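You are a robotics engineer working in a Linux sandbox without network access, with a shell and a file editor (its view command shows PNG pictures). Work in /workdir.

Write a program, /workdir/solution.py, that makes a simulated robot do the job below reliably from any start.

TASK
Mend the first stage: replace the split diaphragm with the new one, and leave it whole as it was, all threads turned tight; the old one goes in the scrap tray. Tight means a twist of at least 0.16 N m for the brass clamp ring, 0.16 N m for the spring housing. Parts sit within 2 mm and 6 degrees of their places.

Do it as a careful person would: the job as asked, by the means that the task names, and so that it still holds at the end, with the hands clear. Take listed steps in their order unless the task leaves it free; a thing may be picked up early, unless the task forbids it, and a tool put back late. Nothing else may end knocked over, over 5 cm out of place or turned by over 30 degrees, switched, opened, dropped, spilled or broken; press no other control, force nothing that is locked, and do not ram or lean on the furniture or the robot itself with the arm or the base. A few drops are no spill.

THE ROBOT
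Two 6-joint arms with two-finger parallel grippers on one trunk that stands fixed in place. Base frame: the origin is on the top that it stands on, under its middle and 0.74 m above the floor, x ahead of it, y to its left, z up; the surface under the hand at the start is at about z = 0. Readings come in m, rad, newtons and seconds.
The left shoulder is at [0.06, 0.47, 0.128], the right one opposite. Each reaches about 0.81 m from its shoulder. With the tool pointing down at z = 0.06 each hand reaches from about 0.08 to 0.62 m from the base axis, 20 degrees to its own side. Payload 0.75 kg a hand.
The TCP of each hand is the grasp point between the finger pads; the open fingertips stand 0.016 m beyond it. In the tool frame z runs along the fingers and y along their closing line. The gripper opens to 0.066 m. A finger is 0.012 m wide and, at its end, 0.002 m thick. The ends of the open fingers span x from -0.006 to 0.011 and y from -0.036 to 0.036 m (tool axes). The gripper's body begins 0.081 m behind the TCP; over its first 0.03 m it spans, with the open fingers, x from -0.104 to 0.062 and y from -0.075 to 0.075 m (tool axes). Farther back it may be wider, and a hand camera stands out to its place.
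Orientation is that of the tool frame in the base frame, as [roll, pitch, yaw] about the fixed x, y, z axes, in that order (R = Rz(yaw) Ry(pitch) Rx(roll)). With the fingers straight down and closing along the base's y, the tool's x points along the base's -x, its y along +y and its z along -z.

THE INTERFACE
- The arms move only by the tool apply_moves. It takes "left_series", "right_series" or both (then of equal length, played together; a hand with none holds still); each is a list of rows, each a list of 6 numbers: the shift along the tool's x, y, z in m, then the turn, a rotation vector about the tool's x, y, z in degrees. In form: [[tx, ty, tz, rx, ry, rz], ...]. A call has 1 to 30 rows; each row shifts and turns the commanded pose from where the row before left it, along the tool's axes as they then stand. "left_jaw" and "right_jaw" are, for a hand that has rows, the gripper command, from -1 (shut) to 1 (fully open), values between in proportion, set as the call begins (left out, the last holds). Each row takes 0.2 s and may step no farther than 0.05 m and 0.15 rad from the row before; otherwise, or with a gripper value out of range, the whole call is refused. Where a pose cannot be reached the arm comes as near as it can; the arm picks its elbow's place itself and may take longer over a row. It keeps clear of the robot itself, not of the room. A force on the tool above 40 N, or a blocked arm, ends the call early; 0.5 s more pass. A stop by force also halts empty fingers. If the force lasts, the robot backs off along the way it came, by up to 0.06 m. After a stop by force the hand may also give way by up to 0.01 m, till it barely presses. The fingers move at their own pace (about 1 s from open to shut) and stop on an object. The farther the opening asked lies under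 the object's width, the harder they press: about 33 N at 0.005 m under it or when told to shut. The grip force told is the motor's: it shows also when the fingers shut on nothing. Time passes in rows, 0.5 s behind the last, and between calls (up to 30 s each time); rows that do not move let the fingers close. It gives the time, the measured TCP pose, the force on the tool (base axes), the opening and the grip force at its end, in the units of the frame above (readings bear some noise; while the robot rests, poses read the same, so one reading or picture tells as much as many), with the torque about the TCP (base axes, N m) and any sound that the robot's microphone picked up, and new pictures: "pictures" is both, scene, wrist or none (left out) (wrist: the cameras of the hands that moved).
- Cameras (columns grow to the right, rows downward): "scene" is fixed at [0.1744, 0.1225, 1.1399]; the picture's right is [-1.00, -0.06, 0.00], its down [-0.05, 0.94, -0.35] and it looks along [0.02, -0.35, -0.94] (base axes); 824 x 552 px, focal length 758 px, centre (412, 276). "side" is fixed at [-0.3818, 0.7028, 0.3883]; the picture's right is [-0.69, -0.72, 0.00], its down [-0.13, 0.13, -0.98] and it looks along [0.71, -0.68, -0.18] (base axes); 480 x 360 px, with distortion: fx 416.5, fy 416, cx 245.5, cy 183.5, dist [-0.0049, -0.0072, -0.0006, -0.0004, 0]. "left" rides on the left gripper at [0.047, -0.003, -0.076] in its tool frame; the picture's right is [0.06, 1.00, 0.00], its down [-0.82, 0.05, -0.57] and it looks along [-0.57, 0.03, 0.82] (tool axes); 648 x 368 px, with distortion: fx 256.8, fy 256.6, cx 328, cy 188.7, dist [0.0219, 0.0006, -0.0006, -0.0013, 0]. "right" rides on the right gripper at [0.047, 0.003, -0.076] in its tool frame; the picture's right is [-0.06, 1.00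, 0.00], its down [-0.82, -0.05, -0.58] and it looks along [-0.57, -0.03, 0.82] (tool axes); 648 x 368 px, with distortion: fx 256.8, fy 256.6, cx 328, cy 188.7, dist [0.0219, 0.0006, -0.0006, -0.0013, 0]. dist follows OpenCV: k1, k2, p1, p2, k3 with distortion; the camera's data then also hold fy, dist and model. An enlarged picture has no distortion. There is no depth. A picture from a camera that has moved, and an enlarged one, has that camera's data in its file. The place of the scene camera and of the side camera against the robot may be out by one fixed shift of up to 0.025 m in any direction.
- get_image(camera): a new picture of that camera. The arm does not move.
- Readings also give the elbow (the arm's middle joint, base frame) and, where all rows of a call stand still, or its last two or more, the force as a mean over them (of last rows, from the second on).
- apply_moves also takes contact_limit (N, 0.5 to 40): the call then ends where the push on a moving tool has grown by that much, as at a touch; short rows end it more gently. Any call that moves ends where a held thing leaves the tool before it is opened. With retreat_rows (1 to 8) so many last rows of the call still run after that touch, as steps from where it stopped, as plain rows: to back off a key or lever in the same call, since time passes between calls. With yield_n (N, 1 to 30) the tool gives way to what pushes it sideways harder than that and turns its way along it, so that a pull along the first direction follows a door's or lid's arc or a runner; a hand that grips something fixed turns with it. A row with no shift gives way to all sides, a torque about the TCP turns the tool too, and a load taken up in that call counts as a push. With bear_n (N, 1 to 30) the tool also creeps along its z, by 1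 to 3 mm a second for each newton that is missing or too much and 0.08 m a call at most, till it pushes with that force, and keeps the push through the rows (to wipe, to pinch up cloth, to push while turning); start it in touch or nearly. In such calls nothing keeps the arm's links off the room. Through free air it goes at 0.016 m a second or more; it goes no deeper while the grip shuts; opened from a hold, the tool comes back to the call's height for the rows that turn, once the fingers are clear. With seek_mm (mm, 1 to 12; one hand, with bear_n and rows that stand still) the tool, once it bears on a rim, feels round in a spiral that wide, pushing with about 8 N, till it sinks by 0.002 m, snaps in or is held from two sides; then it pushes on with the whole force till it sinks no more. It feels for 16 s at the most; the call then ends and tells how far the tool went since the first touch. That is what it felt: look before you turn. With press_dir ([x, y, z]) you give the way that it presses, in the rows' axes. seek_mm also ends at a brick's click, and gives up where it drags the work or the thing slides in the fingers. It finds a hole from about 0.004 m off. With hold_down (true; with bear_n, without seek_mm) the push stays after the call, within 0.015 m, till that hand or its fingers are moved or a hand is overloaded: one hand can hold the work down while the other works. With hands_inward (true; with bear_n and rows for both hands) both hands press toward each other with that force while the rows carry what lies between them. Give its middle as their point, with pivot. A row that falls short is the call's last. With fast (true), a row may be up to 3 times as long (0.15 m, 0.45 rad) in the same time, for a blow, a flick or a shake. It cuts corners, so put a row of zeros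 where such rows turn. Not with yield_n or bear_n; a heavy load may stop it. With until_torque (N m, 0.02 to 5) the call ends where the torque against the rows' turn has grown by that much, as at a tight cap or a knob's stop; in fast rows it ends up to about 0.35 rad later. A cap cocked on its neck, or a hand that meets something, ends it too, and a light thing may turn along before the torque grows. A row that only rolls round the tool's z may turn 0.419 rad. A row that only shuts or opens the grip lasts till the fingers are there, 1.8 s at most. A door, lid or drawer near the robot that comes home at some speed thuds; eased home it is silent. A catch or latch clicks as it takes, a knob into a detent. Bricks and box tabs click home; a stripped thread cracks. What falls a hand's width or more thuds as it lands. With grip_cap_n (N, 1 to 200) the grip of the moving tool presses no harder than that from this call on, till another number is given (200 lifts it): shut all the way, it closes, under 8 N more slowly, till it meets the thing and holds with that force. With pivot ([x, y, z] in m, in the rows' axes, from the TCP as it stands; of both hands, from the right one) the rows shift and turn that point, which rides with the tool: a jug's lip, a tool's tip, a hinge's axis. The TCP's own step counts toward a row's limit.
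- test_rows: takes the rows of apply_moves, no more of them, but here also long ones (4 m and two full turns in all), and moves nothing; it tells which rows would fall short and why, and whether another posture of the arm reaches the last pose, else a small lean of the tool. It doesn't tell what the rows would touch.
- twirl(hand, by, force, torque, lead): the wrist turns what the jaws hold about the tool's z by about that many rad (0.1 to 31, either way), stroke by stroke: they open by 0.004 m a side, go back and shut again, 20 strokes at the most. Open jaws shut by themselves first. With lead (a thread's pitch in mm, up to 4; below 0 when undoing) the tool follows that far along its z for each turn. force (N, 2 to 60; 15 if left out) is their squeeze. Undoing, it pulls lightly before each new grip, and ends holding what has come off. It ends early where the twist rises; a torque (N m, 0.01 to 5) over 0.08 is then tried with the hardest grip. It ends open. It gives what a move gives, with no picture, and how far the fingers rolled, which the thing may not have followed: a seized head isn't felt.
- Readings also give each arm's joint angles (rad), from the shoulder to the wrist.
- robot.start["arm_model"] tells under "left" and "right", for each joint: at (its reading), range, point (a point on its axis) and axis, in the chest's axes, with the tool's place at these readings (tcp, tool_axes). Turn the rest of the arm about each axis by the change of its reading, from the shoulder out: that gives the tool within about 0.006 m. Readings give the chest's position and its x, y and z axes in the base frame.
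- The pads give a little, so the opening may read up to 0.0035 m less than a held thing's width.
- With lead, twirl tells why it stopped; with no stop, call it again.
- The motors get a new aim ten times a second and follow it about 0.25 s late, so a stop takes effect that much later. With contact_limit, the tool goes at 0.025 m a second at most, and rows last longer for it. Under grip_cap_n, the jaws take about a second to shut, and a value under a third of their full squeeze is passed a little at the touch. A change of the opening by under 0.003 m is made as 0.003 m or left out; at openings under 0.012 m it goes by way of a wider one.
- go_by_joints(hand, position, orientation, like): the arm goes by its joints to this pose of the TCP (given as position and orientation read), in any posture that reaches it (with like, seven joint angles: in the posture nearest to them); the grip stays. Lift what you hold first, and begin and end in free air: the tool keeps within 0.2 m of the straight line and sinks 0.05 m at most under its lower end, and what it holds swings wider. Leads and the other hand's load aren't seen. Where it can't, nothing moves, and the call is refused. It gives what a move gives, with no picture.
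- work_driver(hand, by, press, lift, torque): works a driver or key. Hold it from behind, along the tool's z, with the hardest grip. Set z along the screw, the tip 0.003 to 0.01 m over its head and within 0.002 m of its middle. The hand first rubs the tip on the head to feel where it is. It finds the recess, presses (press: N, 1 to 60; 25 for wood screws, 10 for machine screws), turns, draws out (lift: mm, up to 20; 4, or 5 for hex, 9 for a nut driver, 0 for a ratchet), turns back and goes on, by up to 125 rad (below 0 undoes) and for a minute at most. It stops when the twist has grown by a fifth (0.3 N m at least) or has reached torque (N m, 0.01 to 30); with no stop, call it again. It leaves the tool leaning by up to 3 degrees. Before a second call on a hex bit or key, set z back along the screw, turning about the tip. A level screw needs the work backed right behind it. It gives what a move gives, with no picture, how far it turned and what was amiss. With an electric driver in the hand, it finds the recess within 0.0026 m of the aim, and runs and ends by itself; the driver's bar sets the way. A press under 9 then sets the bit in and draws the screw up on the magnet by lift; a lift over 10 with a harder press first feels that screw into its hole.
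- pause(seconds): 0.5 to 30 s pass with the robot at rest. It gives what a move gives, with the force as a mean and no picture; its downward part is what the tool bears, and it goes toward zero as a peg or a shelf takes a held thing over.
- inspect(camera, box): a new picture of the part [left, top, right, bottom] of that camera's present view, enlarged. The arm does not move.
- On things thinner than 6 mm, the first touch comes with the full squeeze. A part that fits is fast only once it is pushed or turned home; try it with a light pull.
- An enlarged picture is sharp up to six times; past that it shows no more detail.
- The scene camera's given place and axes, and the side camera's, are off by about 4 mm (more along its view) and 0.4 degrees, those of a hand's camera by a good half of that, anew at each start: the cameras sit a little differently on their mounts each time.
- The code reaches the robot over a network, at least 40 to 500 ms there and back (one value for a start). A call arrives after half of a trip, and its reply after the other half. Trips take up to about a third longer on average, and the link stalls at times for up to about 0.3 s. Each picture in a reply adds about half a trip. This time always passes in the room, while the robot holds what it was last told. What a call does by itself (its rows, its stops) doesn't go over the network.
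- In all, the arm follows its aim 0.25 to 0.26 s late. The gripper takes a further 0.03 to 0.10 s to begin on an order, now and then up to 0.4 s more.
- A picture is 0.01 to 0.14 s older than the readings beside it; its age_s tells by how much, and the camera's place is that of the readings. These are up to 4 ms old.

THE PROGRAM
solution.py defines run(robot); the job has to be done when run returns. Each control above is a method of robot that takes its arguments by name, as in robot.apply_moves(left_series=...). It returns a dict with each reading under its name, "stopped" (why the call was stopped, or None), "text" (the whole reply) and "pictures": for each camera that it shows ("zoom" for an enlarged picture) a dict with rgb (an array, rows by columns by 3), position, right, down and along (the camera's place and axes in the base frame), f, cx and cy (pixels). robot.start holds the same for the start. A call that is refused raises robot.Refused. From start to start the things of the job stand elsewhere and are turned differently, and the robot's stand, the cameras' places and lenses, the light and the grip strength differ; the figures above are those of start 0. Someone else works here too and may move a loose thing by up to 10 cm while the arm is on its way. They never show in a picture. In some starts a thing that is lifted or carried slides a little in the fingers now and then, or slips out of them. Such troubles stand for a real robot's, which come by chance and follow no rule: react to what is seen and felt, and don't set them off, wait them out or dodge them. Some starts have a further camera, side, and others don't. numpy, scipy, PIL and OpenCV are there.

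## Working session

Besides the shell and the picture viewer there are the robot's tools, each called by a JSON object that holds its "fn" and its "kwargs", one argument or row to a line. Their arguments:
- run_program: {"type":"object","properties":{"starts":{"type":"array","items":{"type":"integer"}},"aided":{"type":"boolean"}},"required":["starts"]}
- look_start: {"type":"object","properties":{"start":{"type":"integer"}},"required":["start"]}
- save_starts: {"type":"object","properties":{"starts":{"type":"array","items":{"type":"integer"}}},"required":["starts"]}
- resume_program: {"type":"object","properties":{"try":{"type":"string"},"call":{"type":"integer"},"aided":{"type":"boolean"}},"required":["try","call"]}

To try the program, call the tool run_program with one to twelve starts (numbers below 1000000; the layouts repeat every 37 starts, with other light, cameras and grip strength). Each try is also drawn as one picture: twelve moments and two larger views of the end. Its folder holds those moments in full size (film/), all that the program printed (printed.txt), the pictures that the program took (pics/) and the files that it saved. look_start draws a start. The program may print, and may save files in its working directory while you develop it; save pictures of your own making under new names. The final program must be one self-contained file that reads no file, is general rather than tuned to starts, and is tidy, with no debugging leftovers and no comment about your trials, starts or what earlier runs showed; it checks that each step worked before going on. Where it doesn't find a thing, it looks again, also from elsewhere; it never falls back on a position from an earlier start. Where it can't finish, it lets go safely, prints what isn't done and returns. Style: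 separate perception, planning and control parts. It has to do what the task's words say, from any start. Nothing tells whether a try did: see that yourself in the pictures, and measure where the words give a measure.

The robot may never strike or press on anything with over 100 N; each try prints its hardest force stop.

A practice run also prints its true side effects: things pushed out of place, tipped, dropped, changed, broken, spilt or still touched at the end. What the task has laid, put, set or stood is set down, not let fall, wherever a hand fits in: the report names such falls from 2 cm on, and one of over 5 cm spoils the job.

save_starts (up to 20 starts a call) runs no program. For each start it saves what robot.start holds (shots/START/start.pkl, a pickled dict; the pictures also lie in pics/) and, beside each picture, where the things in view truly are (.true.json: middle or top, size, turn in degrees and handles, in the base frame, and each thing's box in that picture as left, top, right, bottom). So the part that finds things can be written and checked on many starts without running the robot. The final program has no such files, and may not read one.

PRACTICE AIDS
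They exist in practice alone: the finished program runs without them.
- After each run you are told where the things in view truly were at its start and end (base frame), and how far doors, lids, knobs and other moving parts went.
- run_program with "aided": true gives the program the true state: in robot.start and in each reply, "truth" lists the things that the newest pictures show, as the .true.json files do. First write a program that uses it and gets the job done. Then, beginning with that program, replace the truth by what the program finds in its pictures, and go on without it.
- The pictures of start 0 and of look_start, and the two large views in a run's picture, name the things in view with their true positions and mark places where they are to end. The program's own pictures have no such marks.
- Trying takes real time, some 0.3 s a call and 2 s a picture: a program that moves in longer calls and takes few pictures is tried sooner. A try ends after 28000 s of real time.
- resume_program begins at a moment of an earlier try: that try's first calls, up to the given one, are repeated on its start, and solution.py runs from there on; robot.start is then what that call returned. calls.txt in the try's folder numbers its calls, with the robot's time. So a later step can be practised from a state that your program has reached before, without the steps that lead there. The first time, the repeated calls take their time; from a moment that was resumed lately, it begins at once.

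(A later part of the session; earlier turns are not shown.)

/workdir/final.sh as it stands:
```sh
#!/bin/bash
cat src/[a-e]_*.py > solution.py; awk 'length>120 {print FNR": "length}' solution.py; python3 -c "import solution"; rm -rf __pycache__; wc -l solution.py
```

```bash
cd /workdir && cat src/e_job.py
```

```text
# =============================================================================
# The job
# =============================================================================

TRIES = 6                       # for each step
SURE = 0.45                     # share of a part's edges that have to be seen
HEIGHT_DOUBT = 6.5 * MM         # how far the table may be from where it is reckoned
TWIST = 0.35                    # N m beyond the wrist's friction: the thread is then at its stop
WRIST_STIFFNESS = 10.0          # N m / rad
SETBACKS = Trouble, ValueError  # the latter comes from a fit that has nothing to go by
TCP = np.zeros(3)


class Job:
    """The steps of the repair, each of which checks its own outcome and can be tried anew."""

    def __init__(self, robot):
        self.arm = Arm(robot)
        self.bench = Bench(self.arm.chain.points[0])
        self.held = self.point = None   # the part in the hand, and its underside's middle in the tool frame
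        self.awry = False               # whether it hangs otherwise than the upright hand would have taken it

    # ---- looking for things ----

    def look_round(self, near, reach=None):
        """Pictures of the table round a place, each with the point that it is aimed at."""
        for place, lean, aim in lookouts(near):
            self.go_over(place, TCP, 0.0, lean=lean)
            yield self.arm.look(aim + lattice(reach, reach) * [0.6, 1.0, 1.0] if reach else None), aim

    def survey(self):
        """Find the holder and the tray, learn the arm's errors on the way and choose where to park the parts."""
        arm, bench, rig = self.arm, self.bench, self.arm.rig
        rig.errors = np.zeros(13)
        for view, aim in self.look_round(np.r_[bench.shoulder + [0.19, 0.14], 0.0]):
            rig.balance(view)
            bench.holder = spot_plate(view, aim, 0.2)
            if bench.holder is not None:
                break
        else:
            raise Trouble("the first stage is not to be seen")
        bench.holder, _ = calibrate(rig, bench.holder, [view], spans=(0.08, 0.05, 0.03, 0.015))
        views = [arm.look(bench.holder_outline())]
        bench.holder, share = calibrate(rig, bench.holder, views)
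        for yaw, back, height in ((-1.7, 0.10, 0.2), (1.7, 0.04, 0.2), (0.0, 0.025, 0.175)):
            if share < 0.35:
                raise Trouble("the pictures of the holder do not agree")
            arm.travel(at_height(bench.holder, height) - back * about_z(yaw)[:, 0], yaw, UPRIGHT)
            views.append(arm.look(bench.holder_outline()))
            bench.holder, share = calibrate(rig, bench.holder, views, spans=(0.06, 0.03, 0.015, 0.008))
        arm.travel([at_height(bench.holder[:2] + [-0.03, 0.05], 0.185), [0.21, bench.holder[1] + 0.2, 0.17]],
                   0.0, (0.3, 0.0))
        fingers = arm.look(arm.where() + np.array([[10, -40, 16], [-4, 40, 16]]) * MM @ arm.axes.T)
        bench.holder, share = calibrate(rig, bench.holder, views, fingers, spans=(0.03, 0.015, 0.008))
        if share < 0.7:
            raise Trouble("the pictures of the holder do not agree")
        self.find_tray()
        for order in parking_orders():
            bench.spots = {OLD_DIAPHRAGM: bench.spots[OLD_DIAPHRAGM]}
            if all(self.choose_spot(part) for part in order):
                return
        raise Trouble("there is no room to put the parts down")

    def find_tray(self):
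        """Find the tray and a spot in it, a little short of its middle so that the hand keeps off what is behind."""
        bench = self.bench
        for view, aim in self.look_round(bench.holder + [0.0, 0.2, 0.0] if bench.tray is None else bench.tray):
            tray = spot_tray(view, aim, 0.15)
            if tray is not None:
                bench.tray = tray
                bench.spots[OLD_DIAPHRAGM] = at_height(tray, TRAY_FLOOR) - [0.01, 0.0, 0.0]
                return
        raise Trouble("the scrap tray is not to be seen")

    def check_holder(self):
        """Make sure of the holder's place from over it; if it has gone, find it before starting anew."""
        bench = self.bench
        if self.follow(self.arm.look(bench.holder_outline()), bench.holder):
            return
        if self.held:
            self.park()
        for view, aim in self.look_round(bench.holder):
            guess = spot_plate(view, aim, 0.15)
            if guess is not None and self.follow(view, guess):
                break
        raise Trouble("the holder was not to be seen where it had been")

    def follow(self, view, guess):
        """Take the holder's place from a view that bears it out; little is needed to see that it has not moved."""
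        holder, count = follow_holder(view, guess)
        if count >= 25:
            self.bench.holder = holder
        return count >= (12 if norm(holder[:2] - self.bench.holder[:2]) < 1 * MM else 25)

    def search(self, part):
        """How a loose part seems to be, as (form, place, tilt), beginning with where it was last."""
        bench = self.bench
        last = bench.places.get(part)
        if last is not None:
            yield part, last, LEVEL
            with suppress(Trouble):
                self.find_tray()
        for view, aim in self.look_round(bench.holder - [0.0, 0.17, 0.0] if last is None else last, 0.13):
            if part is NEW_DIAPHRAGM:
                places = [spot_blue_disc(view, at_height(aim, z), 0.15) for z in (BOARD_TOP, 0.0)]
            else:
                places = spot_standing(view, part.shape, bench.standing_places(part, aim, 0.13))
            lying = self.sight_lying_housing(view, aim) if part is HOUSING else []
            standing = [self.sight(part, place) for place in places if place is not None]
            yield from ((LYING_HOUSING, found.place, found.tilt) for found in lying)
            yield from ((part, found.place, LEVEL) for found in standing if found)

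    def choose_spot(self, part, away_from=None):
        """Settle where a part is to be put down; tells whether there is such a spot."""
        bench = self.bench
        for spot in bench.parking_spots(part, away_from):
            if self.arm.can_reach(spot + part.hold * UP, bench.usual_yaw(spot), margin=8 * MM):
                bench.spots[part] = spot
                return True
        return False

    def spot_for(self, part):
        if part not in self.bench.spots:
            self.find_tray()
        if part not in self.bench.spots and not self.choose_spot(part):
            raise Trouble("there is no room to put it down")
        return self.bench.spots[part]

    # ---- measuring from close by ----

    def sight(self, part, place, **doubts):
        """The part as it is seen near a place, or None."""
        found = fit_shape(self.arm.look(part.outline(place)), part.shape, place, **doubts)
        return found if found.share > SURE else None

    def sight_lying_housing(self, view, aim):
        """Look closely at each patch in a view that could be the housing on its side."""
        fits = [fit_best(self.arm.look(LYING_HOUSING.outline(guesses[0][0])), LYING_SHAPE, guesses,
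                         reach=10 * MM, doubt=0.9 * MM, sway=0.05)
                for guesses in spot_lying_housing(view, aim, 0.15)
                if guesses[0][0][1] > self.bench.holder[1] - BESIDE]
        return [found for found in fits if found.share > 0.8 * SURE]

    def sight_on_body(self, part, **doubts):
        """The uppermost part on the body as it is seen, where it should be or stuck a little higher, or None."""
        bench = self.bench
        self.check_holder()
        others = [(BODY_SHAPE, at_height(bench.axis, 0.0))]
        others += [(other.shape, at_height(bench.axis, other.seat)) for other in bench.stack[:-1]]
        place = at_height(bench.axis, bench.height_of(part))
        return (self.sight(part, place, others=others, **doubts)
                or self.sight(part, place + 5 * MM * UP, others=others, doubt=2.5 * MM, sway=0.15))

    def sight_in_hand(self):
        """See how the part hangs in the fingers; returns the hand's lean that would set it upright."""
        arm, part = self.arm, self.held
        place, closing = arm.where(self.point), arm.axes[:2, 1]
        guesses = [(place + higher * UP, arm.tilt + slant * closing)
                   for higher in (1.5 * MM, -6 * MM) for slant in (0.0, -0.14, 0.14)]
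        found = fit_best(arm.look(part.outline(place)), part.shape, guesses, doubt=2.5 * MM, sway=0.06)
        if found.share < SURE:
            self.put_away()
            raise Trouble("it was not to be made out between the fingers")
        self.point = arm.in_tool(found.place)
        slant = (found.tilt - arm.tilt) @ closing
        return (-slant, 0.0) if abs(slant) > 0.035 else UPRIGHT

    def locate(self, part):
        """Bring the open hand over a part, wherever that is, and return its form and its exact place."""
        bench = self.bench
        if part in bench.stack:
            self.hover(part, at_height(bench.axis, bench.top - part.height + 3 * MM), bench.usual_yaw(bench.axis))
            found = self.sight_on_body(part)
            if found:
                height = bench.height_of(part)
                return part, found.place if found.place[2] > height + 1.5 * MM else at_height(found.place, height)
            if part is HOUSING:
                self.straighten_housing()
            bench.take_from_stack(part)
            bench.places[part] = at_height(bench.axis, 0.0)
        for form, place, tilt in self.search(part):
            hold = self.first_in_reach(form, place, bench.holds_for(part, form, place, tilt))
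            if hold:
                self.hover(form, place, *hold)
                found = self.sight(form, place, reach=8 * MM, tilt=tilt, sway=0.01 if form is part else 0.06)
                if found:
                    bench.places[part] = found.place
                    return form, found.place
            elif place is not bench.places.get(part):
                self.make_room(part, form, place, tilt)
        raise Trouble("it is nowhere to be found within reach")

    def first_in_reach(self, form, place, holds):
        return next((hold for hold in holds if self.arm.can_reach(place + form.hold * UP, *hold)), None)

    def make_room(self, part, form, place, tilt):
        """If another part keeps the hand from this one, stand that as far off as may be."""
        bench = self.bench
        in_vain = bench.holds_for(part, form, place, tilt)
        for other in [other for other in UPPER_PARTS if other is not part and other in bench.places]:
            gained = [hold for hold in bench.holds_for(part, form, place, tilt, other) if hold not in in_vain]
            if self.first_in_reach(form, place, gained):
                bench.places[part], stands = place, bench.places[other]
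                if self.first_in_reach(other, stands, bench.holds_for(other, other, stands, LEVEL)):
                    self.choose_spot(other, away_from=place)
                    self.take_off(other)
                    raise Trouble(f"the {other.name} first had to be stood out of the way")

    # ---- handling ----

    def go_over(self, place, point, yaw, **options):
        """Carry a point of the tool high over everything, then down to the place."""
        arm = self.arm
        high = (self.bench.top if self.held else HOUSING_TOP) + 20 * MM + max(FINGERTIP - point[2], 0.0)
        now = arm.where(point)
        if norm(now[:2] - place[:2]) < 0.03 and abs(yaw - arm.yaw) < 0.3:
            return arm.travel(place, yaw, point=point, **options)
        if now[2] < high - 5 * MM:
            arm.travel(at_height(now, high), point=point, rest=0)
        arm.travel([at_height(place, max(high, place[2])), place], yaw, point=point, **options)

    def hover(self, part, place, yaw, lean=UPRIGHT):
        """Open fingers just over a part."""
        self.go_over(place + (part.height + 12 * MM) * UP, part.tips, yaw, lean=lean,
                     opening=FULL_OPENING, grip_cap_n=part.squeeze)

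    def grip(self, part, place, again=False, up=UP):
        """Close the fingers on a part whose axis is up; again tells that they are round it already."""
        arm, goal = self.arm, place + part.hold * up
        fixed = part in self.bench.stack and not again
        leeway = np.array([0.7 * MM if part.thread else 1.2 * MM, 0.7 * MM if fixed else 1.2 * MM,
                           max(1.5 * MM if again else 1.0 * MM, part.hold / 6)])
        for attempt in range(3):
            if attempt or not again:
                arm.travel(goal + 8 * MM * up, point=part.tips, pace=0.02, opening=part.width + 14 * MM)
            if arm.approach(goal, part.tips, leeway):
                break
        else:
            raise Trouble("the hand does not come to rest where it should")
        point = arm.in_tool(place) * [1.0, 0.0, 1.0]
        if part.thread:
            arm.relax(opening=0.0)
        arm.shut(part.width)
        self.held, self.point = part, point

    def let_go(self):
        """Leave the part where it is, and the open fingers over it."""
        arm, part = self.arm, self.held
        arm.relax()
        arm.set_jaws(part.width + 14 * MM)
        self.held = None
        arm.lift(part.height - part.hold + 12 * MM)
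        arm.set_jaws(FULL_OPENING)

    def pick(self, part):
        """Take a part from the body or the table.  One that can only be had at a slant is first stood elsewhere."""
        arm, bench = self.arm, self.bench
        form, place = self.locate(part)
        self.grip(form, place)
        self.held, self.awry, on_body = part, form is not part or arm.lean != UPRIGHT, part in bench.stack
        if on_body and part.thread:
            self.unscrew()
        if on_body:
            bench.take_from_stack(part)
        bench.places.pop(part, None)
        start = arm.where(self.point)
        arm.lift(12 * MM, pace=0.004)
        if on_body:
            arm.travel(at_height(start, part.below + 15 * MM), point=self.point, pace=0.015)
        elif not self.awry:
            bench.spots.setdefault(part, place)
        else:
            if form is part:
                self.park_at_a_slant()
            else:
                self.swing_upright(form)
                self.put_away()
            raise Trouble("it first had to be stood where the upright hand can take it")

    def swing_upright(self, form):
        """Raise a lying part by its neck until it hangs, then hold it fast."""
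        self.arm.lift(self.held.height - 22 * MM, pace=0.005)
        self.arm.set_jaws(0.0, grip_cap_n=self.held.squeeze)
        self.arm.shut(form.width)

    def straighten_housing(self):
        """If the housing hangs askew on the parts under it, take it with a hand that leans likewise.

        It is then brought upright and lowered to its thread, which stands the spring inside it upright too.
        """
        arm, bench, part = self.arm, self.bench, HOUSING
        self.hover(part, at_height(bench.axis, part.below), bench.usual_yaw(bench.axis))
        view = arm.look(at_height(bench.axis, part.entry + part.height) + lattice(0.05, 0.05))
        found = fit_best(view, part.shape, askew_poses(bench.axis), reach=9 * MM, doubt=3 * MM, sway=0.1)
        if found.share < SURE:
            return
        up = tilted(found.tilt)[:, 2]
        arm.travel(found.place + (part.height + 12 * MM) * up, lean=lean_along(up, arm.yaw), point=part.tips)
        self.grip(part, found.place, up=up)
        arm.travel(found.place + 2 * MM * up, point=self.point)
        arm.travel(at_height(bench.axis, part.entry + 4 * MM), lean=UPRIGHT, point=self.point, pace=0.002)
        bench.undone = part.full_turn
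        self.sink(bench.axis)
        self.let_go()
        raise Trouble("it hung askew on the body and first had to be set straight")

    def set_down(self, place):
        """Lower the held part until it stands, let go and see that it has stayed."""
        arm, bench, part = self.arm, self.bench, self.held
        self.go_over(place + 25 * MM * UP, self.point, bench.usual_yaw(place), lean=UPRIGHT)
        arm.travel(place + HEIGHT_DOUBT * UP, lean=self.sight_in_hand(), point=self.point, pace=0.01)
        touches = arm.press(at_height(arm.where(self.point), place[2] - HEIGHT_DOUBT), self.point, LOOSELY)
        if not touches or arm.where(self.point)[2] > place[2] + HEIGHT_DOUBT:
            bench.spots.pop(part, None)
            raise Trouble("it does not come to stand where it was to")
        bench.places[part] = arm.where(self.point)
        self.let_go()
        if not self.sight(part, bench.places[part]):
            raise Trouble("it has not stayed where it was put")

    def park(self):
        self.set_down(self.spot_for(self.held))

    def park_at_a_slant(self):
        """Where there is room for it, the hand keeps the lean with which it took the part, so that this stays level."""
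        arm, bench, part = self.arm, self.bench, self.held
        self.rise()
        if part is not OLD_DIAPHRAGM:
            self.choose_spot(part)
        spot = self.spot_for(part)
        holds = [hold for hold in bench.holds_for(part, part, spot, LEVEL, margins=[6 * MM]) if hold[1] == arm.lean]
        hold = self.first_in_reach(part, spot, sorted(holds, key=lambda hold: abs(hold[0] - arm.yaw)))
        if not hold:
            return self.put_away()
        self.go_over(spot + HEIGHT_DOUBT * UP, self.point, hold[0])
        arm.press(spot - HEIGHT_DOUBT * UP, self.point, LOOSELY)
        bench.places[part] = spot
        self.let_go()

    # ---- the threads ----

    def turn_part(self, angle, **options):
        """Turn the held part along its thread; tells whether the twist has stopped it."""
        before = self.arm.roll_angle
        stopped = self.arm.roll(angle, -LEAD * angle, **options)
        self.bench.undone -= self.arm.roll_angle - before
        return stopped

    def regrip(self, roll_angle):
        """Let go of the threaded part, turn the wrist back and take the part anew."""
        arm, part = self.arm, self.held
        place = at_height(arm.where(self.point), self.bench.height_of(part))
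        arm.relax(opening=part.width + 12 * MM)
        self.held = None
        arm.roll(roll_angle - arm.roll_angle)
        if norm(arm.tilt) > 0.018:
            arm.travel([place + (part.hold + over) * UP for over in (7 * MM, 4 * MM)], lean=UPRIGHT, point=part.tips)
        found = self.sight(part, place, reach=3 * MM) or self.sight(part, place, doubt=2 * MM)
        if not found:
            raise Trouble("it is not to be seen on its thread")
        self.grip(part, found.place, again=True)

    def comes_off(self):
        """Try the held part with a light pull."""
        arm = self.arm
        before = arm.where(self.point)[2]
        arm.lift(3 * MM, free=False, rest=2)
        if arm.where(self.point)[2] - before > 2.4 * MM:
            return True
        arm.lift(before - arm.where(self.point)[2], free=False)
        return False

    def unscrew(self):
        """Turn the held part stroke by stroke until it comes off.  A tight one is first broken loose slowly."""
        bench, part = self.bench, self.held
        if bench.undone >= part.full_turn and self.comes_off():
            return
        if bench.undone < 1.0:
            self.turn_part(-0.3, pace=0.06)
        for _ in range(9):
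            self.turn_part(-ROLL_LIMIT - self.arm.roll_angle, until_torque=0.3)
            if bench.undone > part.full_turn + 0.3 and self.comes_off():
                return
            self.regrip(ROLL_LIMIT)
        raise Trouble("it does not come off its thread")

    def screw(self):
        """Run the part down its thread under a light push, more slowly near the end, and tighten it."""
        arm, bench = self.arm, self.bench
        bench.undone, idle = self.held.full_turn, []
        for _ in range(24):
            if arm.roll_angle > ROLL_LIMIT - 0.1:
                self.regrip(-ROLL_LIMIT)
                arm.lift(-1 * MM, free=False, rest=0)
            pace = 0.2 if bench.undone > 8.0 else 0.1
            stopped = self.turn_part(min(ROLL_LIMIT - arm.roll_angle, 29 * pace), pace=pace, until_torque=0.15)
            friction = np.median(idle) if idle else 0.1
            if (stopped or arm.twist > friction + 0.12) and self.tighten(friction):
                if bench.undone > 3.0:
                    raise Trouble("it sticks on its thread")
                bench.undone = 0.0
                print(f"The {self.held.name} is tight, at a twist of {arm.twist - friction:.2f} N m.")
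                return
            if bench.undone < -10.0:
                break
            idle += [] if stopped else [arm.twist]
        bench.undone = self.held.full_turn
        raise Trouble("it does not get tight")

    def tighten(self, friction):
        """Turn on in small steps up to the thread's stop; returns False if the twist does not keep up."""
        arm, twist = self.arm, 0.0
        for count in range(30):
            if arm.roll_angle > ROLL_LIMIT:
                self.regrip(0.0)
            self.turn_part((TWIST + 0.2 - np.clip(twist, 0.0, TWIST)) / WRIST_STIFFNESS)
            twist = arm.twist - friction
            if twist > TWIST or (count > 4 and twist < 0.05):
                break
        return twist > TWIST

    # ---- putting a part in ----

    def lower_in(self):
        """Lower the held part into its place.  If it catches, raise it, aim anew and try a little aside."""
        arm, bench, part = self.arm, self.bench, self.held
        yaw = bench.usual_yaw(bench.axis)
        for inward in (0.3 * MM, 1.0 * MM, -0.6 * MM):
            self.go_over(at_height(bench.axis, part.below + 20 * MM), self.point, yaw, lean=UPRIGHT)
            self.check_holder()
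            lean = self.sight_in_hand()
            if part.thread and (lean != UPRIGHT or abs(self.point[0] - part.tips[0]) > 2 * MM):
                self.park()
                raise Trouble("it does not hang true enough in the fingers for its thread")
            aim = bench.axis + inward * arm.axes[:2, 0]
            if lean != UPRIGHT or part.below > part.entry + 10 * MM:
                arm.travel([at_height(aim, part.below + 15 * MM), at_height(aim, part.entry + 15 * MM)],
                           lean=lean, point=self.point, pace=0.02)
            if self.sink(aim):
                return
            arm.lift(part.below + 5 * MM - arm.where(self.point)[2], pace=0.006)
        raise Trouble("it does not go down to its seat")

    def sink(self, aim):
        """Press the held part down over a point, at last firmly; tells whether it has got to its seat or thread."""
        arm, part = self.arm, self.held
        arm.approach(at_height(aim, part.entry + 3 * MM), self.point, np.array([0.45, 0.45, 2.5]) * MM)
        for firmly in (False, False, True):
            arm.press(at_height(aim, part.seat - 3 * MM), self.point, firmly=firmly)
            if arm.where(self.point)[2] < part.seat + part.thread + 1.5 * MM:
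                return True
            arm.ease_over(aim, self.point)
        return False

    def seated(self, part):
        """How far a part that sits level on its seat is off the body's axis."""
        found = self.sight_on_body(part, doubt=1.5 * MM, sway=0.05)
        if not found or abs(found.place[2] - part.seat) > 1.6 * MM or norm(found.tilt) > 0.07:
            raise Trouble("it does not sit as it should")
        return found.place[:2] - self.bench.axis

    # ---- the steps ----

    def fetch(self, part):
        """Get a part into the hand, which may still hold it, or another one, from the last attempt."""
        if self.held and self.awry:
            self.put_away()
        if self.held not in (None, part):
            self.park()
        if not self.held:
            self.pick(part)

    def take_off(self, part):
        self.fetch(part)
        self.park()

    def scrap(self, part):
        bench = self.bench
        self.fetch(part)
        self.find_tray()
        self.park()
        self.find_tray()
        if not within(bench.places[part], bench.tray, TRAY_HALF - part.radius):
            raise Trouble("it is not in the tray")

    def put_on(self, part):
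        bench = self.bench
        self.fetch(part)
        self.lower_in()
        bench.stack.append(part)
        if part.thread:
            self.screw()
        else:
            self.arm.ease_over(bench.axis, self.point)
        self.let_go()
        offset = self.seated(part)
        for _ in range(2):
            if not part.thread and norm(offset) > 1.1 * MM:
                self.grip(part, at_height(bench.axis + offset, part.seat))
                self.arm.ease_over(bench.axis, self.point)
                self.let_go()
                offset = self.seated(part)
        if norm(offset) > 1.9 * MM:
            raise Trouble("it sits off the middle")
        bench.spots.pop(part, None)

    def steps(self):
        """What is to be done, in its order: (words, action)."""
        return ([("find the first stage and the scrap tray", self.survey)]
                + [(f"take off the {part.name}", partial(self.take_off, part)) for part in UPPER_PARTS[::-1]]
                + [("put the split diaphragm in the scrap tray", partial(self.scrap, OLD_DIAPHRAGM))]
                + [(f"fit the {part.name}", partial(self.put_on, part)) for part in [NEW_DIAPHRAGM] + UPPER_PARTS])

    # ---- when something goes wrong ----

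    def attempt(self, words, action):
        """Do one step, trying anew from wherever a trouble has left things; tells whether it worked."""
        for _ in range(TRIES):
            try:
                action()
                return True
            except SETBACKS as trouble:
                print(f"Trying to {words}: {trouble}.")
                with suppress(*SETBACKS):
                    self.recover()
        return False

    def recover(self):
        """Free the hand and raise it.  It keeps hold of a part that it carries."""
        arm, bench, part = self.arm, self.bench, self.held
        loose = part and part not in bench.stack
        if loose and not arm.gripped and arm.opening > 3 * MM:
            with suppress(Trouble):
                self.put_away()
        if loose and arm.opening < 3 * MM:
            if norm(arm.where()[:2] - bench.axis) < 20 * MM:
                bench.stack.append(part)
                bench.undone = part.full_turn
            else:
                bench.places[part] = at_height(arm.where(self.point), 0.0)
            self.held = None
        if self.held in bench.stack or not self.held:
            self.held = None
            arm.relax(opening=arm.opening + 14 * MM)
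        self.rise()

    def rise(self, over=0.05):
        arm = self.arm
        arm.relax()
        arm.lift(max(self.bench.top + over - arm.where()[2], 0.0))

    def put_away(self):
        """Feel the way down to a free spot with a part that may hang anyhow, and leave it there."""
        arm, bench, part = self.arm, self.bench, self.held
        self.awry = True
        self.rise()
        spot, longest = self.spot_for(part), part.tips + part.height * UP
        arm.travel([at_height((bench.axis + spot[:2]) / 2, bench.top + 20 * MM), spot + (HOUSING.height + 10 * MM) * UP,
                    spot + 10 * MM * UP], bench.usual_yaw(spot), UPRIGHT, longest)
        arm.press(spot + 2 * MM * UP, part.tips, LOOSELY)
        bench.places[part] = spot
        self.let_go()

    def withdraw(self):
        """End with the hand empty and clear of everything."""
        if self.held:
            self.put_away()
        self.rise(0.11)


def run(robot):
    job = Job(robot)
    steps = job.steps()
    while steps and job.attempt(*steps[0]):
        steps.pop(0)
    job.attempt("draw the hand back", job.withdraw)
    print("Not done: " + "; ".join(words for words, _ in steps) + "." if steps else "The first stage is mended.")
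```

```bash
cd /workdir && grep -n "Trying to" runs/064_start404/out.txt; n=$(grep -n "Trying to" runs/064_start404/out.txt | head -1 | cut -d: -f1); sed -n "$((n-45)),$((n+3))p" runs/064_start404/out.txt | cut -c1-230; ./final.sh; cp solution.py final_v12.py
```

```text
308:Trying to fit the clamp ring: it does not hang true enough in the fingers for its thread.
#259 sink.approach.step t=379 p=[ 243.1 -304.1   94.5] tilt=[ 0.8 -0.3] j6=0.02 F=[0, -1, 5] Tz=-0.03 w=24.4 
#260 sink.approach.step t=380 p=[ 243.4 -303.9   92.7] tilt=[ 0.6 -0.1] j6=0.02 F=[0, -1, 2] Tz=0.01 w=24.4 
#261 sink.press.step t=381 p=[ 244.1 -303.5   89.8] tilt=[0.4 0.2] j6=0.02 F=[-4, -4, 1] Tz=-0.01 w=24.4 
#262 sink.press.step t=382 p=[ 244.2 -303.2   88.4] tilt=[ 0.5 -0.1] j6=0.02 F=[2, 2, 6] Tz=0.01 w=24.4 
#263 sink.press.step t=384 p=[ 243.9 -303.5   87.5] tilt=[ 0.7 -0.1] j6=0.02 F=[2, 3, 12] Tz=-0.02 w=24.4 
#264 put_on.let_go.relax t=384 p=[ 243.9 -303.6   87.8] tilt=[ 0.5 -0.1] j6=0.02 F=[-2, 0, -5] Tz=-0.01 w=24.4 
#265 put_on.let_go.set_jaws t=386 p=[ 243.8 -303.8   88. ] tilt=[ 0.5 -0.1] j6=0.02 F=[-3, -2, -4] Tz=-0.05 w=39.5 
#266 put_on.let_go.lift t=387 tips=[ 247.1 -300.5  109.7] tilt=[ 0.6 -0.3] j6=0.02 F=[1, 0, -5] Tz=0.02 w=39.5 
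#267 put_on.let_go.set_jaws t=388 tips=[ 247.3 -300.6  110.9] tilt=[ 0.8 -0.5] j6=0.03 F=[2, 0, -4] Tz=-0.02 w=65.9 
  #268 holder [ 243.7 -303.5] 1.658 n=90
  #269 fit seated.sight_on_body.sight thrust ring d=[ 0.2  0.1 -0.3] at [ 243.9 -303.4   87.7] tilt=[-0.4 -0.1] share=0.72 | white [262, -306, 88] y-83 t0 ; first [262, -306, 0] y-85 t0
== mark 269 stage stage 9
#271 hover.go_over.travel t=391 tips=[ 248.8 -300.1  162.7] tilt=[ 0.3 -0.4] j6=0.03 F=[1, 0, -5] Tz=0.02 w=65.9 
#272 hover.go_over.travel t=394 tips=[ 151.3 -151.2   23.6] tilt=[-1.2 -0.2] j6=0.04 F=[0, 1, 4] Tz=-0.04 w=65.9 
  #273 fit pick.locate.sight clamp ring d=[ 0.3  0.1 -0.2] at [ 151.6 -149.3   -2.2] tilt=[-0.5 -0.2] share=0.74 | brass [169, -152, 0] y-151 t0 ; first [262, -306, 0] y-85 t0
#274 pick.grip.travel t=396 tips=[ 154.2 -148.6    9.8] tilt=[ 0.2 -0.4] j6=0.03 F=[0, 1, 4] Tz=0.0 w=52.1 
#275 grip.approach.step t=397 tips=[ 152.3 -149.2    4.9] tilt=[ 0.1 -0.3] j6=0.04 F=[1, 0, 4] Tz=0.0 w=52.1 
#276 grip.approach.step t=399 tips=[ 151.6 -148.7    2.4] tilt=[ 0.1 -0.4] j6=0.04 F=[1, 1, 4] Tz=0.01 w=52.1 
#277 grip.approach.step t=400 tips=[ 151.  -149.1   -0.2] tilt=[-0.1 -0.1] j6=0.04 F=[-2, -2, 3] Tz=0.01 w=52.1 
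#278 grip.approach.step t=401 tips=[ 152.3 -149.4   -0.4] tilt=[-0.1 -0.1] j6=0.03 F=[-1, 0, 2] Tz=0.01 w=52.1 
#279 grip.approach.step t=402 tips=[ 151.8 -147.     2.2] tilt=[-0.2 -0. ] j6=0.04 F=[-2, -7, 1] Tz=0.06 w=52.1 
#280 grip.approach.step t=404 tips=[ 152.  -147.     0.4] tilt=[-0.3  0. ] j6=0.03 F=[-2, -4, 2] Tz=-0.01 w=52.1 
#281 pick.grip.travel t=405 tips=[ 152.2 -147.8    9.3] tilt=[0.3 0.2] j6=0.02 F=[0, 3, -6] Tz=0.02 w=52.1 
#282 grip.approach.step t=407 tips=[ 151.5 -149.9    5.2] tilt=[0.5 0.1] j6=0.02 F=[3, 8, -1] Tz=0.06 w=52.1 
#283 grip.approach.step t=408 tips=[ 152.  -148.4    2.9] tilt=[ 1.4 -0.2] j6=0.02 F=[2, 3, 2] Tz=0.05 w=52.1 
#284 grip.approach.step t=410 tips=[ 151.9 -148.2    1.6] tilt=[ 1.8 -0.4] j6=0.02 F=[1, 3, 3] Tz=0.02 w=52.1 
#285 pick.grip.relax t=411 tips=[ 151.1 -148.7    1.3] tilt=[ 1.6 -0.4] j6=0.03 F=[1, 0, 0] Tz=0.05 w=37.8 
#286 fetch.pick.lift t=413 p=[ 150.  -149.4    9.3] tilt=[ 1.4 -0.2] j6=0.03 F=[0, 0, -7] Tz=0.0 w=37.8 
#287 lower_in.go_over.travel t=414 p=[ 147.4 -149.   117.8] tilt=[0.4 0.2] j6=0.03 F=[1, 1, -6] Tz=0.01 w=37.8 
#288 lower_in.go_over.travel t=417 p=[ 242.1 -303.8  119.8] tilt=[ 0.3 -0. ] j6=0.03 F=[6, 6, 1] Tz=-0.05 w=37.8 
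  #289 holder [ 243.4 -303.2] 1.658 n=71
  #290 fit lower_in.sight_in_hand.fit_best clamp ring d=[-0.2 -0.4 -1.3] at [ 242.1 -304.1  120. ] tilt=[-1.6  1.6] share=0.83 | brass [261, -307, 119] y178 t2 ; first [262, -306, 0] y-85 t0
#291 set_down.go_over.travel t=422 p=[ 152.9 -151.4   22.4] tilt=[-0.4 -0.5] j6=0.04 F=[1, 1, 4] Tz=-0.01 w=37.8 
  #292 fit set_down.sight_in_hand.fit_best clamp ring d=[ 0.3  0.5 -1.8] at [ 153.2 -150.9   22.1] tilt=[-2.8 -0.4] share=0.80 | brass [171, -153, 23] y-151 t2 ; first [262, -306, 0] y-85 t0
#293 park.set_down.travel t=424 p=[ 149.2 -149.7    6.2] tilt=[ 2.  -0.6] j6=0.03 F=[1, 1, 3] Tz=0.0 w=37.8 
#294 set_down.press.step t=425 p=[ 148.7 -150.     4.4] tilt=[ 2.  -0.4] j6=0.02 F=[1, 1, 3] Tz=0.03 w=37.8 
#295 set_down.press.step t=426 p=[ 149.5 -150.     2.4] tilt=[ 2.  -0.3] j6=0.02 F=[-1, 1, 4] Tz=0.03 w=37.8 
#296 set_down.press.step t=427 p=[ 149.5 -149.6    0.1] tilt=[ 2.2 -0.4] j6=0.02 F=[1, 2, 3] Tz=0.05 w=37.8 
#297 set_down.press.step t=428 p=[ 149.4 -150.    -2.1] tilt=[ 2.1 -0.4] j6=0.02 F=[0, 1, 8] Tz=0.04 w=37.8 
#298 set_down.press.step t=430 p=[ 149.6 -149.7   -2.2] tilt=[ 2.3 -0.4] j6=0.02 F=[-1, -3, 18] Tz=0.03 w=37.8 
#299 set_down.let_go.relax t=430 p=[ 149.8 -149.7   -2.1] tilt=[ 2.4 -0.4] j6=0.02 F=[-2, -1, 2] Tz=-0.01 w=37.8 
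#300 set_down.let_go.set_jaws t=432 p=[ 150.5 -148.8   -2. ] tilt=[ 2.7 -0.5] j6=0.01 F=[0, 0, -1] Tz=0.0 w=51.7 
#301 set_down.let_go.lift t=433 tips=[ 151.2 -146.3   29.5] tilt=[ 3.  -0.5] j6=0.01 F=[0, 0, -6] Tz=-0.03 w=51.7 
#302 set_down.let_go.set_jaws t=434 tips=[ 151.4 -146.1   30.4] tilt=[ 3.  -0.5] j6=0.01 F=[0, 1, -5] Tz=0.05 w=65.7 
  #303 fit park.set_down.sight clamp ring d=[ 0.8  0.1 -0.1] at [ 150.4 -149.6   -2.3] tilt=[-0.3 -0.3] share=0.71 | brass [168, -152, 0] y-150 t0 ; first [262, -306, 0] y-85 t0
Trying to fit the clamp ring: it does not hang true enough in the fingers for its thread.
== mark 303 trouble stage 9
#304 recover.recover.relax t=436 tips=[ 151.6 -145.9   30.8] tilt=[ 3.2 -0.4] j6=-0.00 F=[-1, 0, -1] Tz=-0.05 w=65.7 
#305 recover.rise.relax t=436 tips=[ 151.8 -146.    30.8] tilt=[ 3.2 -0.4] j6=-0.00 F=[0, -1, -1] Tz=-0.01 w=65.7 
1764 solution.py
```

```bash
cd /workdir && cat src/d_ctl.py
```

```text
# =============================================================================
# Control
# =============================================================================

ROLL_LIMIT = 2.88                         # of the wrist, either way
BLOCKED = 15.0                            # N beyond the joints' friction
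EXACT = (0.35 * MM, 0.35 * MM, 1.0 * MM)  # leeways along the tool's axes
LOOSELY = (2 * MM, 2 * MM, 1 * MM)


def row_between(pose, goal):
    """The row of apply_moves that leads from one pose (place, axes) to another."""
    shift, twist = pose[1].T @ (goal[0] - pose[0]), turn_vector(pose[1].T @ goal[1])
    return [float(v) for v in np.r_[shift, np.degrees(twist)]]


class Arm:
    """Moves the true tool to wanted poses, in spite of the joints' offsets and friction.

    A joint follows its command only once that lies a certain play ahead of it, so each
    command is the wanted reading plus the joint's sag plus its play on the side to which
    it has to go.  The sag is learnt anew from every move through free air.
    """

    PLAY = np.array([2.5, 15.0, 8.5, 2.5, 5.5, 4.0]) * 1e-3
    LATTICE = np.array(list(itertools.product(np.linspace(-1, 1, 17), repeat=3)))

    def __init__(self, robot):
        self.robot = robot
        self.chain = Chain(robot.start)
        self.rig = Rig(self.chain, robot.start)
        self._note(robot.start)
        self.command = self.joints.copy()
        self.sag = np.zeros(6)
        self.side = np.zeros(6)
        self.lean = UPRIGHT
        self.drag = 5.0     # the upward force that friction alone gives on the way down
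        self.gripped = 0.0  # the opening at which the fingers took hold of something

    # ---- readings ----

    def _call(self, control, **arguments):
        try:
            return getattr(self.robot, control)(**arguments)
        except self.robot.Refused as refusal:
            raise Trouble(f"the robot refused a call: {refusal}") from refusal

    def _note(self, reading):
        self.reading = reading
        angles = np.array(reading["right_joint angles"], float)[Chain.MOVING]
        tcp, axes = read_pose(reading)
        halfway = turn(turn_vector(self.chain.forward(angles)[1] @ axes.T) / 2) @ axes
        self.joints = self.chain.inverse(tcp, halfway, angles)

    @property
    def opening(self):
        return self.reading["right_gripper_width"]

    @property
    def push(self):
        """The upward force on the tool, with the joints' friction in it."""
        return self.reading["right_contact_force"][2]

    @property
    def twist(self):
        """The torque with which the tool turns clockwise, with the wrist's friction in it."""
        return self.reading["right_torque"][2]

    @property
    def roll_angle(self):
        return self.joints[5]

    @property
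    def axes(self):
        return self.rig.tool(self.joints)[1]

    def where(self, point=(0.0, 0.0, 0.0)):
        """The place of a point that rides with the tool."""
        tcp, axes = self.rig.tool(self.joints)
        return tcp + axes @ point

    @property
    def tilt(self):
        """The tool's turn out of the upright, about the base's x and y."""
        return turn_vector(self.axes @ pointing_down(self.yaw).T)[:2]

    def in_tool(self, place):
        return self.axes.T @ (place - self.where())

    @property
    def yaw(self):
        closing, rough = self.axes[:, 1], self.joints[0] - self.joints[5]
        return rough + (np.arctan2(-closing[0], closing[1]) - rough + np.pi) % (2 * np.pi) - np.pi

    # ---- pictures ----

    def look(self, points=None):
        """A picture of the hand camera; given points, enlarged so that it just shows them."""
        if points is None:
            picture = self._call("get_image", camera="right")["pictures"]["right"]
        else:
            picture = self._call("inspect", camera="right", box=self._box(points))["pictures"]["zoom"]
        view = View(picture, self.rig, self.joints, self.opening + (3 * MM if self.gripped else 0.0))
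        self.joints = view.joints
        return view

    def _box(self, points):
        whole = self.rig.whole_view
        whole.joints = self.joints
        whole.place()
        size = np.array(whole.rgb.shape[1::-1], float)
        pixels = np.clip(whole.project(points), 0, size)
        low, high = pixels.min(axis=0), pixels.max(axis=0)
        half = size / 2 * np.clip(((high - low + 16) / size).max(), 1 / 6, 0.98)
        middle = np.clip((low + high) / 2, half, size - half)
        return [float(v) for v in np.r_[middle - half, middle + half]]

    # ---- commands ----

    def _apply(self, rows, command, **options):
        """One call of the robot, whose rows lead to this command; returns why it was stopped, or None."""
        self._note(self._call("apply_moves", right_series=rows, **options))
        stopped = self.reading["stopped"] or ("out of reach" if "out of reach" in self.reading["text"] else None)
        self.command = self.joints.copy() if stopped else command
        if stopped:
            self._note(self._call("apply_moves", right_series=[[0.0] * 6]))
        if self.opening < self.gripped - 4 * MM:
            self.gripped = 0.0
            raise Trouble("it slipped out of the fingers")
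        return stopped

    def _rows(self, last, command):
        """The rows that lead from one joint command to another, each with the command that it reaches."""
        if norm(command[:5] - last[:5]) < 1e-9:
            return [([0.0] * 5 + [float(np.degrees(command[5] - last[5]))], command)]
        row = row_between(self.chain.forward(last), self.chain.forward(command))
        if norm(row[:3]) < 0.048 and norm(row[3:]) < 8.0:
            return [(row, command)]
        return self._rows(last, (last + command) / 2) + self._rows((last + command) / 2, command)

    def _send(self, commands, opening=None, **options):
        """Play joint commands as rows."""
        if opening is not None:
            options["right_jaw"] = float(np.clip(2 * opening / FULL_OPENING - 1, -1, 1))
            self.gripped = 0.0
        rows, reached = zip(*sum(map(self._rows, [self.command] + commands, commands), []))
        for first in range(0, len(rows), 30):
            stopped = self._apply(list(rows[first:first + 30]), reached[first:first + 30][-1], **options)
            if stopped:
                raise Trouble(f"the arm stopped: {stopped}")

    def _learn(self, before, pushed):
        """After a free move: a joint that was pushed along trails by just its play."""
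        lag = self.command - self.joints - self.sag
        moved = pushed & ((self.joints - before) * self.side > 0.0015)
        self.sag += lag - np.where(moved, self.side * self.PLAY, np.clip(lag, -self.PLAY, self.PLAY))
        self.drag += np.clip(self.push - self.drag, -0.1, 1.0)

    def _follow(self, path, free=True, rest=1, **options):
        """Take the joints through these readings."""
        commands, command, held, pushed = [], self.command.copy(), self.joints.copy(), np.zeros(6, bool)
        before = held
        for wanted in path:
            step = wanted - held
            goes = np.abs(step) > np.where(np.sign(step) == self.side, 1e-6, 0.1 * self.PLAY)
            before = np.where(goes & (np.sign(step) != self.side), held, before)
            self.side = np.where(goes, np.sign(step), self.side)
            held = np.where(goes, wanted, held)
            command = np.where(goes, wanted + self.sag + self.side * self.PLAY, command)
            commands.append(command)
            pushed |= goes
        self._send(commands + [command] * rest, **options)
        if free:
            self._learn(before, pushed)

    def travel(self, places, yaw=None, lean=None, point=(0.0, 0.0, 0.0), pace=0.04, **options):
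        """Take a point of the tool along straight lines through the places.

        For a large turn the wrist rolls first, unless that would tip what the leaning hand holds.
        """
        yaw = self.yaw if yaw is None else yaw
        self.lean = self.lean if lean is None else lean
        path, joints = [], self.joints
        if abs(yaw - self.yaw) > 0.5 and (self.lean == UPRIGHT or not self.gripped):
            goal = np.clip(joints[5] + self.yaw - yaw, -ROLL_LIMIT, ROLL_LIMIT)
            count = int(abs(goal - joints[5]) / 0.38) + 1
            path = [np.r_[joints[:5], roll] for roll in np.linspace(joints[5], goal, count + 1)[1:]]
            joints = path[-1]
        place, axes = self.rig.tool(joints)
        place, last_axes = place + axes @ point, pointing_down(yaw, self.lean)
        for goal in np.atleast_2d(places):
            twist = turn_vector(last_axes @ axes.T)
            count = int(max(norm(goal - place) / pace, norm(twist) / 0.09)) + 1
            shares = np.cumsum([0.5] + [1.0] * (count - 1) + [0.5]) / count if count > 1 else [1.0]
            for share in shares:
                between = turn(share * twist) @ axes
                joints = self.rig.joints_for(place + share * (goal - place) - between @ point, between, joints)
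                path.append(joints)
            place, axes = goal, last_axes
        self._follow(path, **options)

    def step(self, place, point, leeway=EXACT, free=True, **options):
        """A short, exact move: the plain shift that, by the joints' play, ends nearest.

        The leeway tells, along each of the tool's axes, how large a miss is all right.
        """
        scale = np.zeros((5, 6))
        scale[:3, :3], scale[3:, 3:5] = self.axes.T / np.array(leeway)[:, None], np.eye(2) / 0.025
        effect = scale @ self.chain.jacobian(self.joints + self.rig.offsets, point)
        glide = np.linalg.inv(self.chain.jacobian(self.command))[:, :3]
        lag = np.clip(self.command - self.joints - self.sag, -self.PLAY, self.PLAY)
        shift = straight = place - self.where(point)
        wanted = scale @ np.r_[straight, turn_vector(pointing_down(self.yaw, self.lean) @ self.axes.T)]
        reversal = (0.25 * self.PLAY * np.linalg.norm(effect, axis=0)) ** 2
        for size in (8 * MM, 2.5 * MM, 0.6 * MM):
            shifts = shift + size * self.LATTICE
            ahead = lag + shifts @ glide.T
            moves = ahead - np.clip(ahead, -self.PLAY, self.PLAY)
            costs = (np.sum((moves @ effect.T - wanted) ** 2, axis=1) + (moves * self.side < 0) @ reversal
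                     + np.sum((shifts - straight) ** 2, axis=1) / (10 * MM) ** 2)
            shift, move = shifts[costs.argmin()], moves[costs.argmin()]
        before = self.joints
        self.side = np.where(move != 0, np.sign(move), self.side)
        self.shift(shift, **options)
        if free:
            if self.push > self.drag + BLOCKED:
                raise Trouble("something is in the hand's way")
            self._learn(before, move != 0)

    def shift(self, shift, **options):
        """Shift the command as it is, without turning it."""
        position, axes = self.chain.forward(self.command)
        count = int(norm(shift) / (3 * MM)) + 1
        commands = [self.chain.inverse(position + shift * (k + 1) / count, axes, self.command) for k in range(count)]
        self._send(commands + commands[-1:], **options)

    def is_at(self, place, point, leeway):
        return bool(np.all(np.abs(self.in_tool(place) - point) < leeway))

    def approach(self, place, point, leeway=EXACT, **options):
        """Come down on a place in ever shorter steps; tells whether it got within the leeway."""
        for height in (10 * MM, 5 * MM, 2 * MM):
            if self.where(point)[2] - place[2] > height + 2 * MM:
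                self.step(place + height * UP, point, **options)
        for _ in range(4):
            if self.is_at(place, point, leeway):
                return True
            self.step(place, point, leeway, **options)
        return self.is_at(place, point, leeway)

    def press(self, place, point, leeway=EXACT, firmly=False):
        """Go down along the upright through a place until the tool bears on something.

        Returns False if it has passed the place's height without that.
        """
        stalls, stride = 0, 2 * MM
        for _ in range(50):
            before = self.where(point)[2]
            if before < place[2]:
                return False
            self.step(at_height(place, before - stride), point, leeway, free=False)
            sunk, push = (before - self.where(point)[2]) / stride, self.push - self.drag
            stalls = stalls + 1 if sunk < 0.25 and push > -3 else 0
            if push > (14 if firmly else 9 if sunk > 0.6 else 3.5) or stalls == 3:
                return True
        raise Trouble("the hand does not come down")

    def ease_over(self, place, point):
        """Bring a point of the tool over a place, easing off what it bears on."""
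        for _ in range(4):
            goal = at_height(place, self.where(point)[2] + 0.6 * MM)
            if self.is_at(goal, point, np.array([0.5, 0.5, 1.0]) * MM):
                return
            self.step(goal, point, free=False)

    def lift(self, height, pace=0.015, **options):
        """Straight up, with the tool turned as it is."""
        tcp, axes = self.rig.tool(self.joints)
        count = int(abs(height) / pace) + 1
        path = [self.rig.joints_for(tcp + height * (k + 1) / count * UP, axes, self.joints) for k in range(count)]
        self._follow(path, **options)

    def roll(self, angle, rise=0.0, pace=0.38, **options):
        """Turn the tool about its own axis, and let it rise meanwhile; tells whether it was stopped."""
        count = int(abs(angle) / pace) + 1
        row = [0.0, 0.0, float(-rise / count), 0.0, 0.0, float(np.degrees(angle / count))]
        position, axes = self.chain.forward(self.command)
        command = self.chain.inverse(position - rise * axes[:, 2], axes, self.command)
        command[5] += angle
        return bool(self._apply([row] * count, command, **options))

    def relax(self, rows=1, **options):
        """Put the command amid each joint's play, so that the tool presses on nothing."""
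        self._send([self.joints + self.sag] * rows, **options)

    def can_reach(self, tips, yaw, lean=UPRIGHT, margin=0.0):
        """Ask the robot whether the fingertips can come down on a place, also if it is a margin nearer the trunk."""
        poses, joints, axes = [self.chain.forward(self.command)], self.joints, pointing_down(yaw, lean)
        try:
            for nearer, height in ((margin, 0.18), (margin, 0.12), (margin, 0.06), (margin, 0.0), (0.0, 0.0)):
                joints = self.rig.joints_for(tips - FINGERTIP * axes[:, 2] + [-nearer, 0.0, height], axes, joints)
                poses.append(self.chain.forward(joints))
            rows = [row_between(first, second) for first, second in zip(poses, poses[1:])]
            return "fall short" not in self._call("test_rows", right_series=rows)["text"]
        except Trouble:
            return False

    def set_jaws(self, opening, **options):
        self._send([self.command], opening=opening, **options)

    def shut(self, width):
        """Close the fingers on something of about this width."""
        for _ in range(2):
            if self.reading["right_grasp_force"] < 10:
                self.set_jaws(0.0)
        if abs(self.opening - width) > 3 * MM:
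            raise Trouble("the fingers did not close on it as they should")
        self.gripped = self.opening
```

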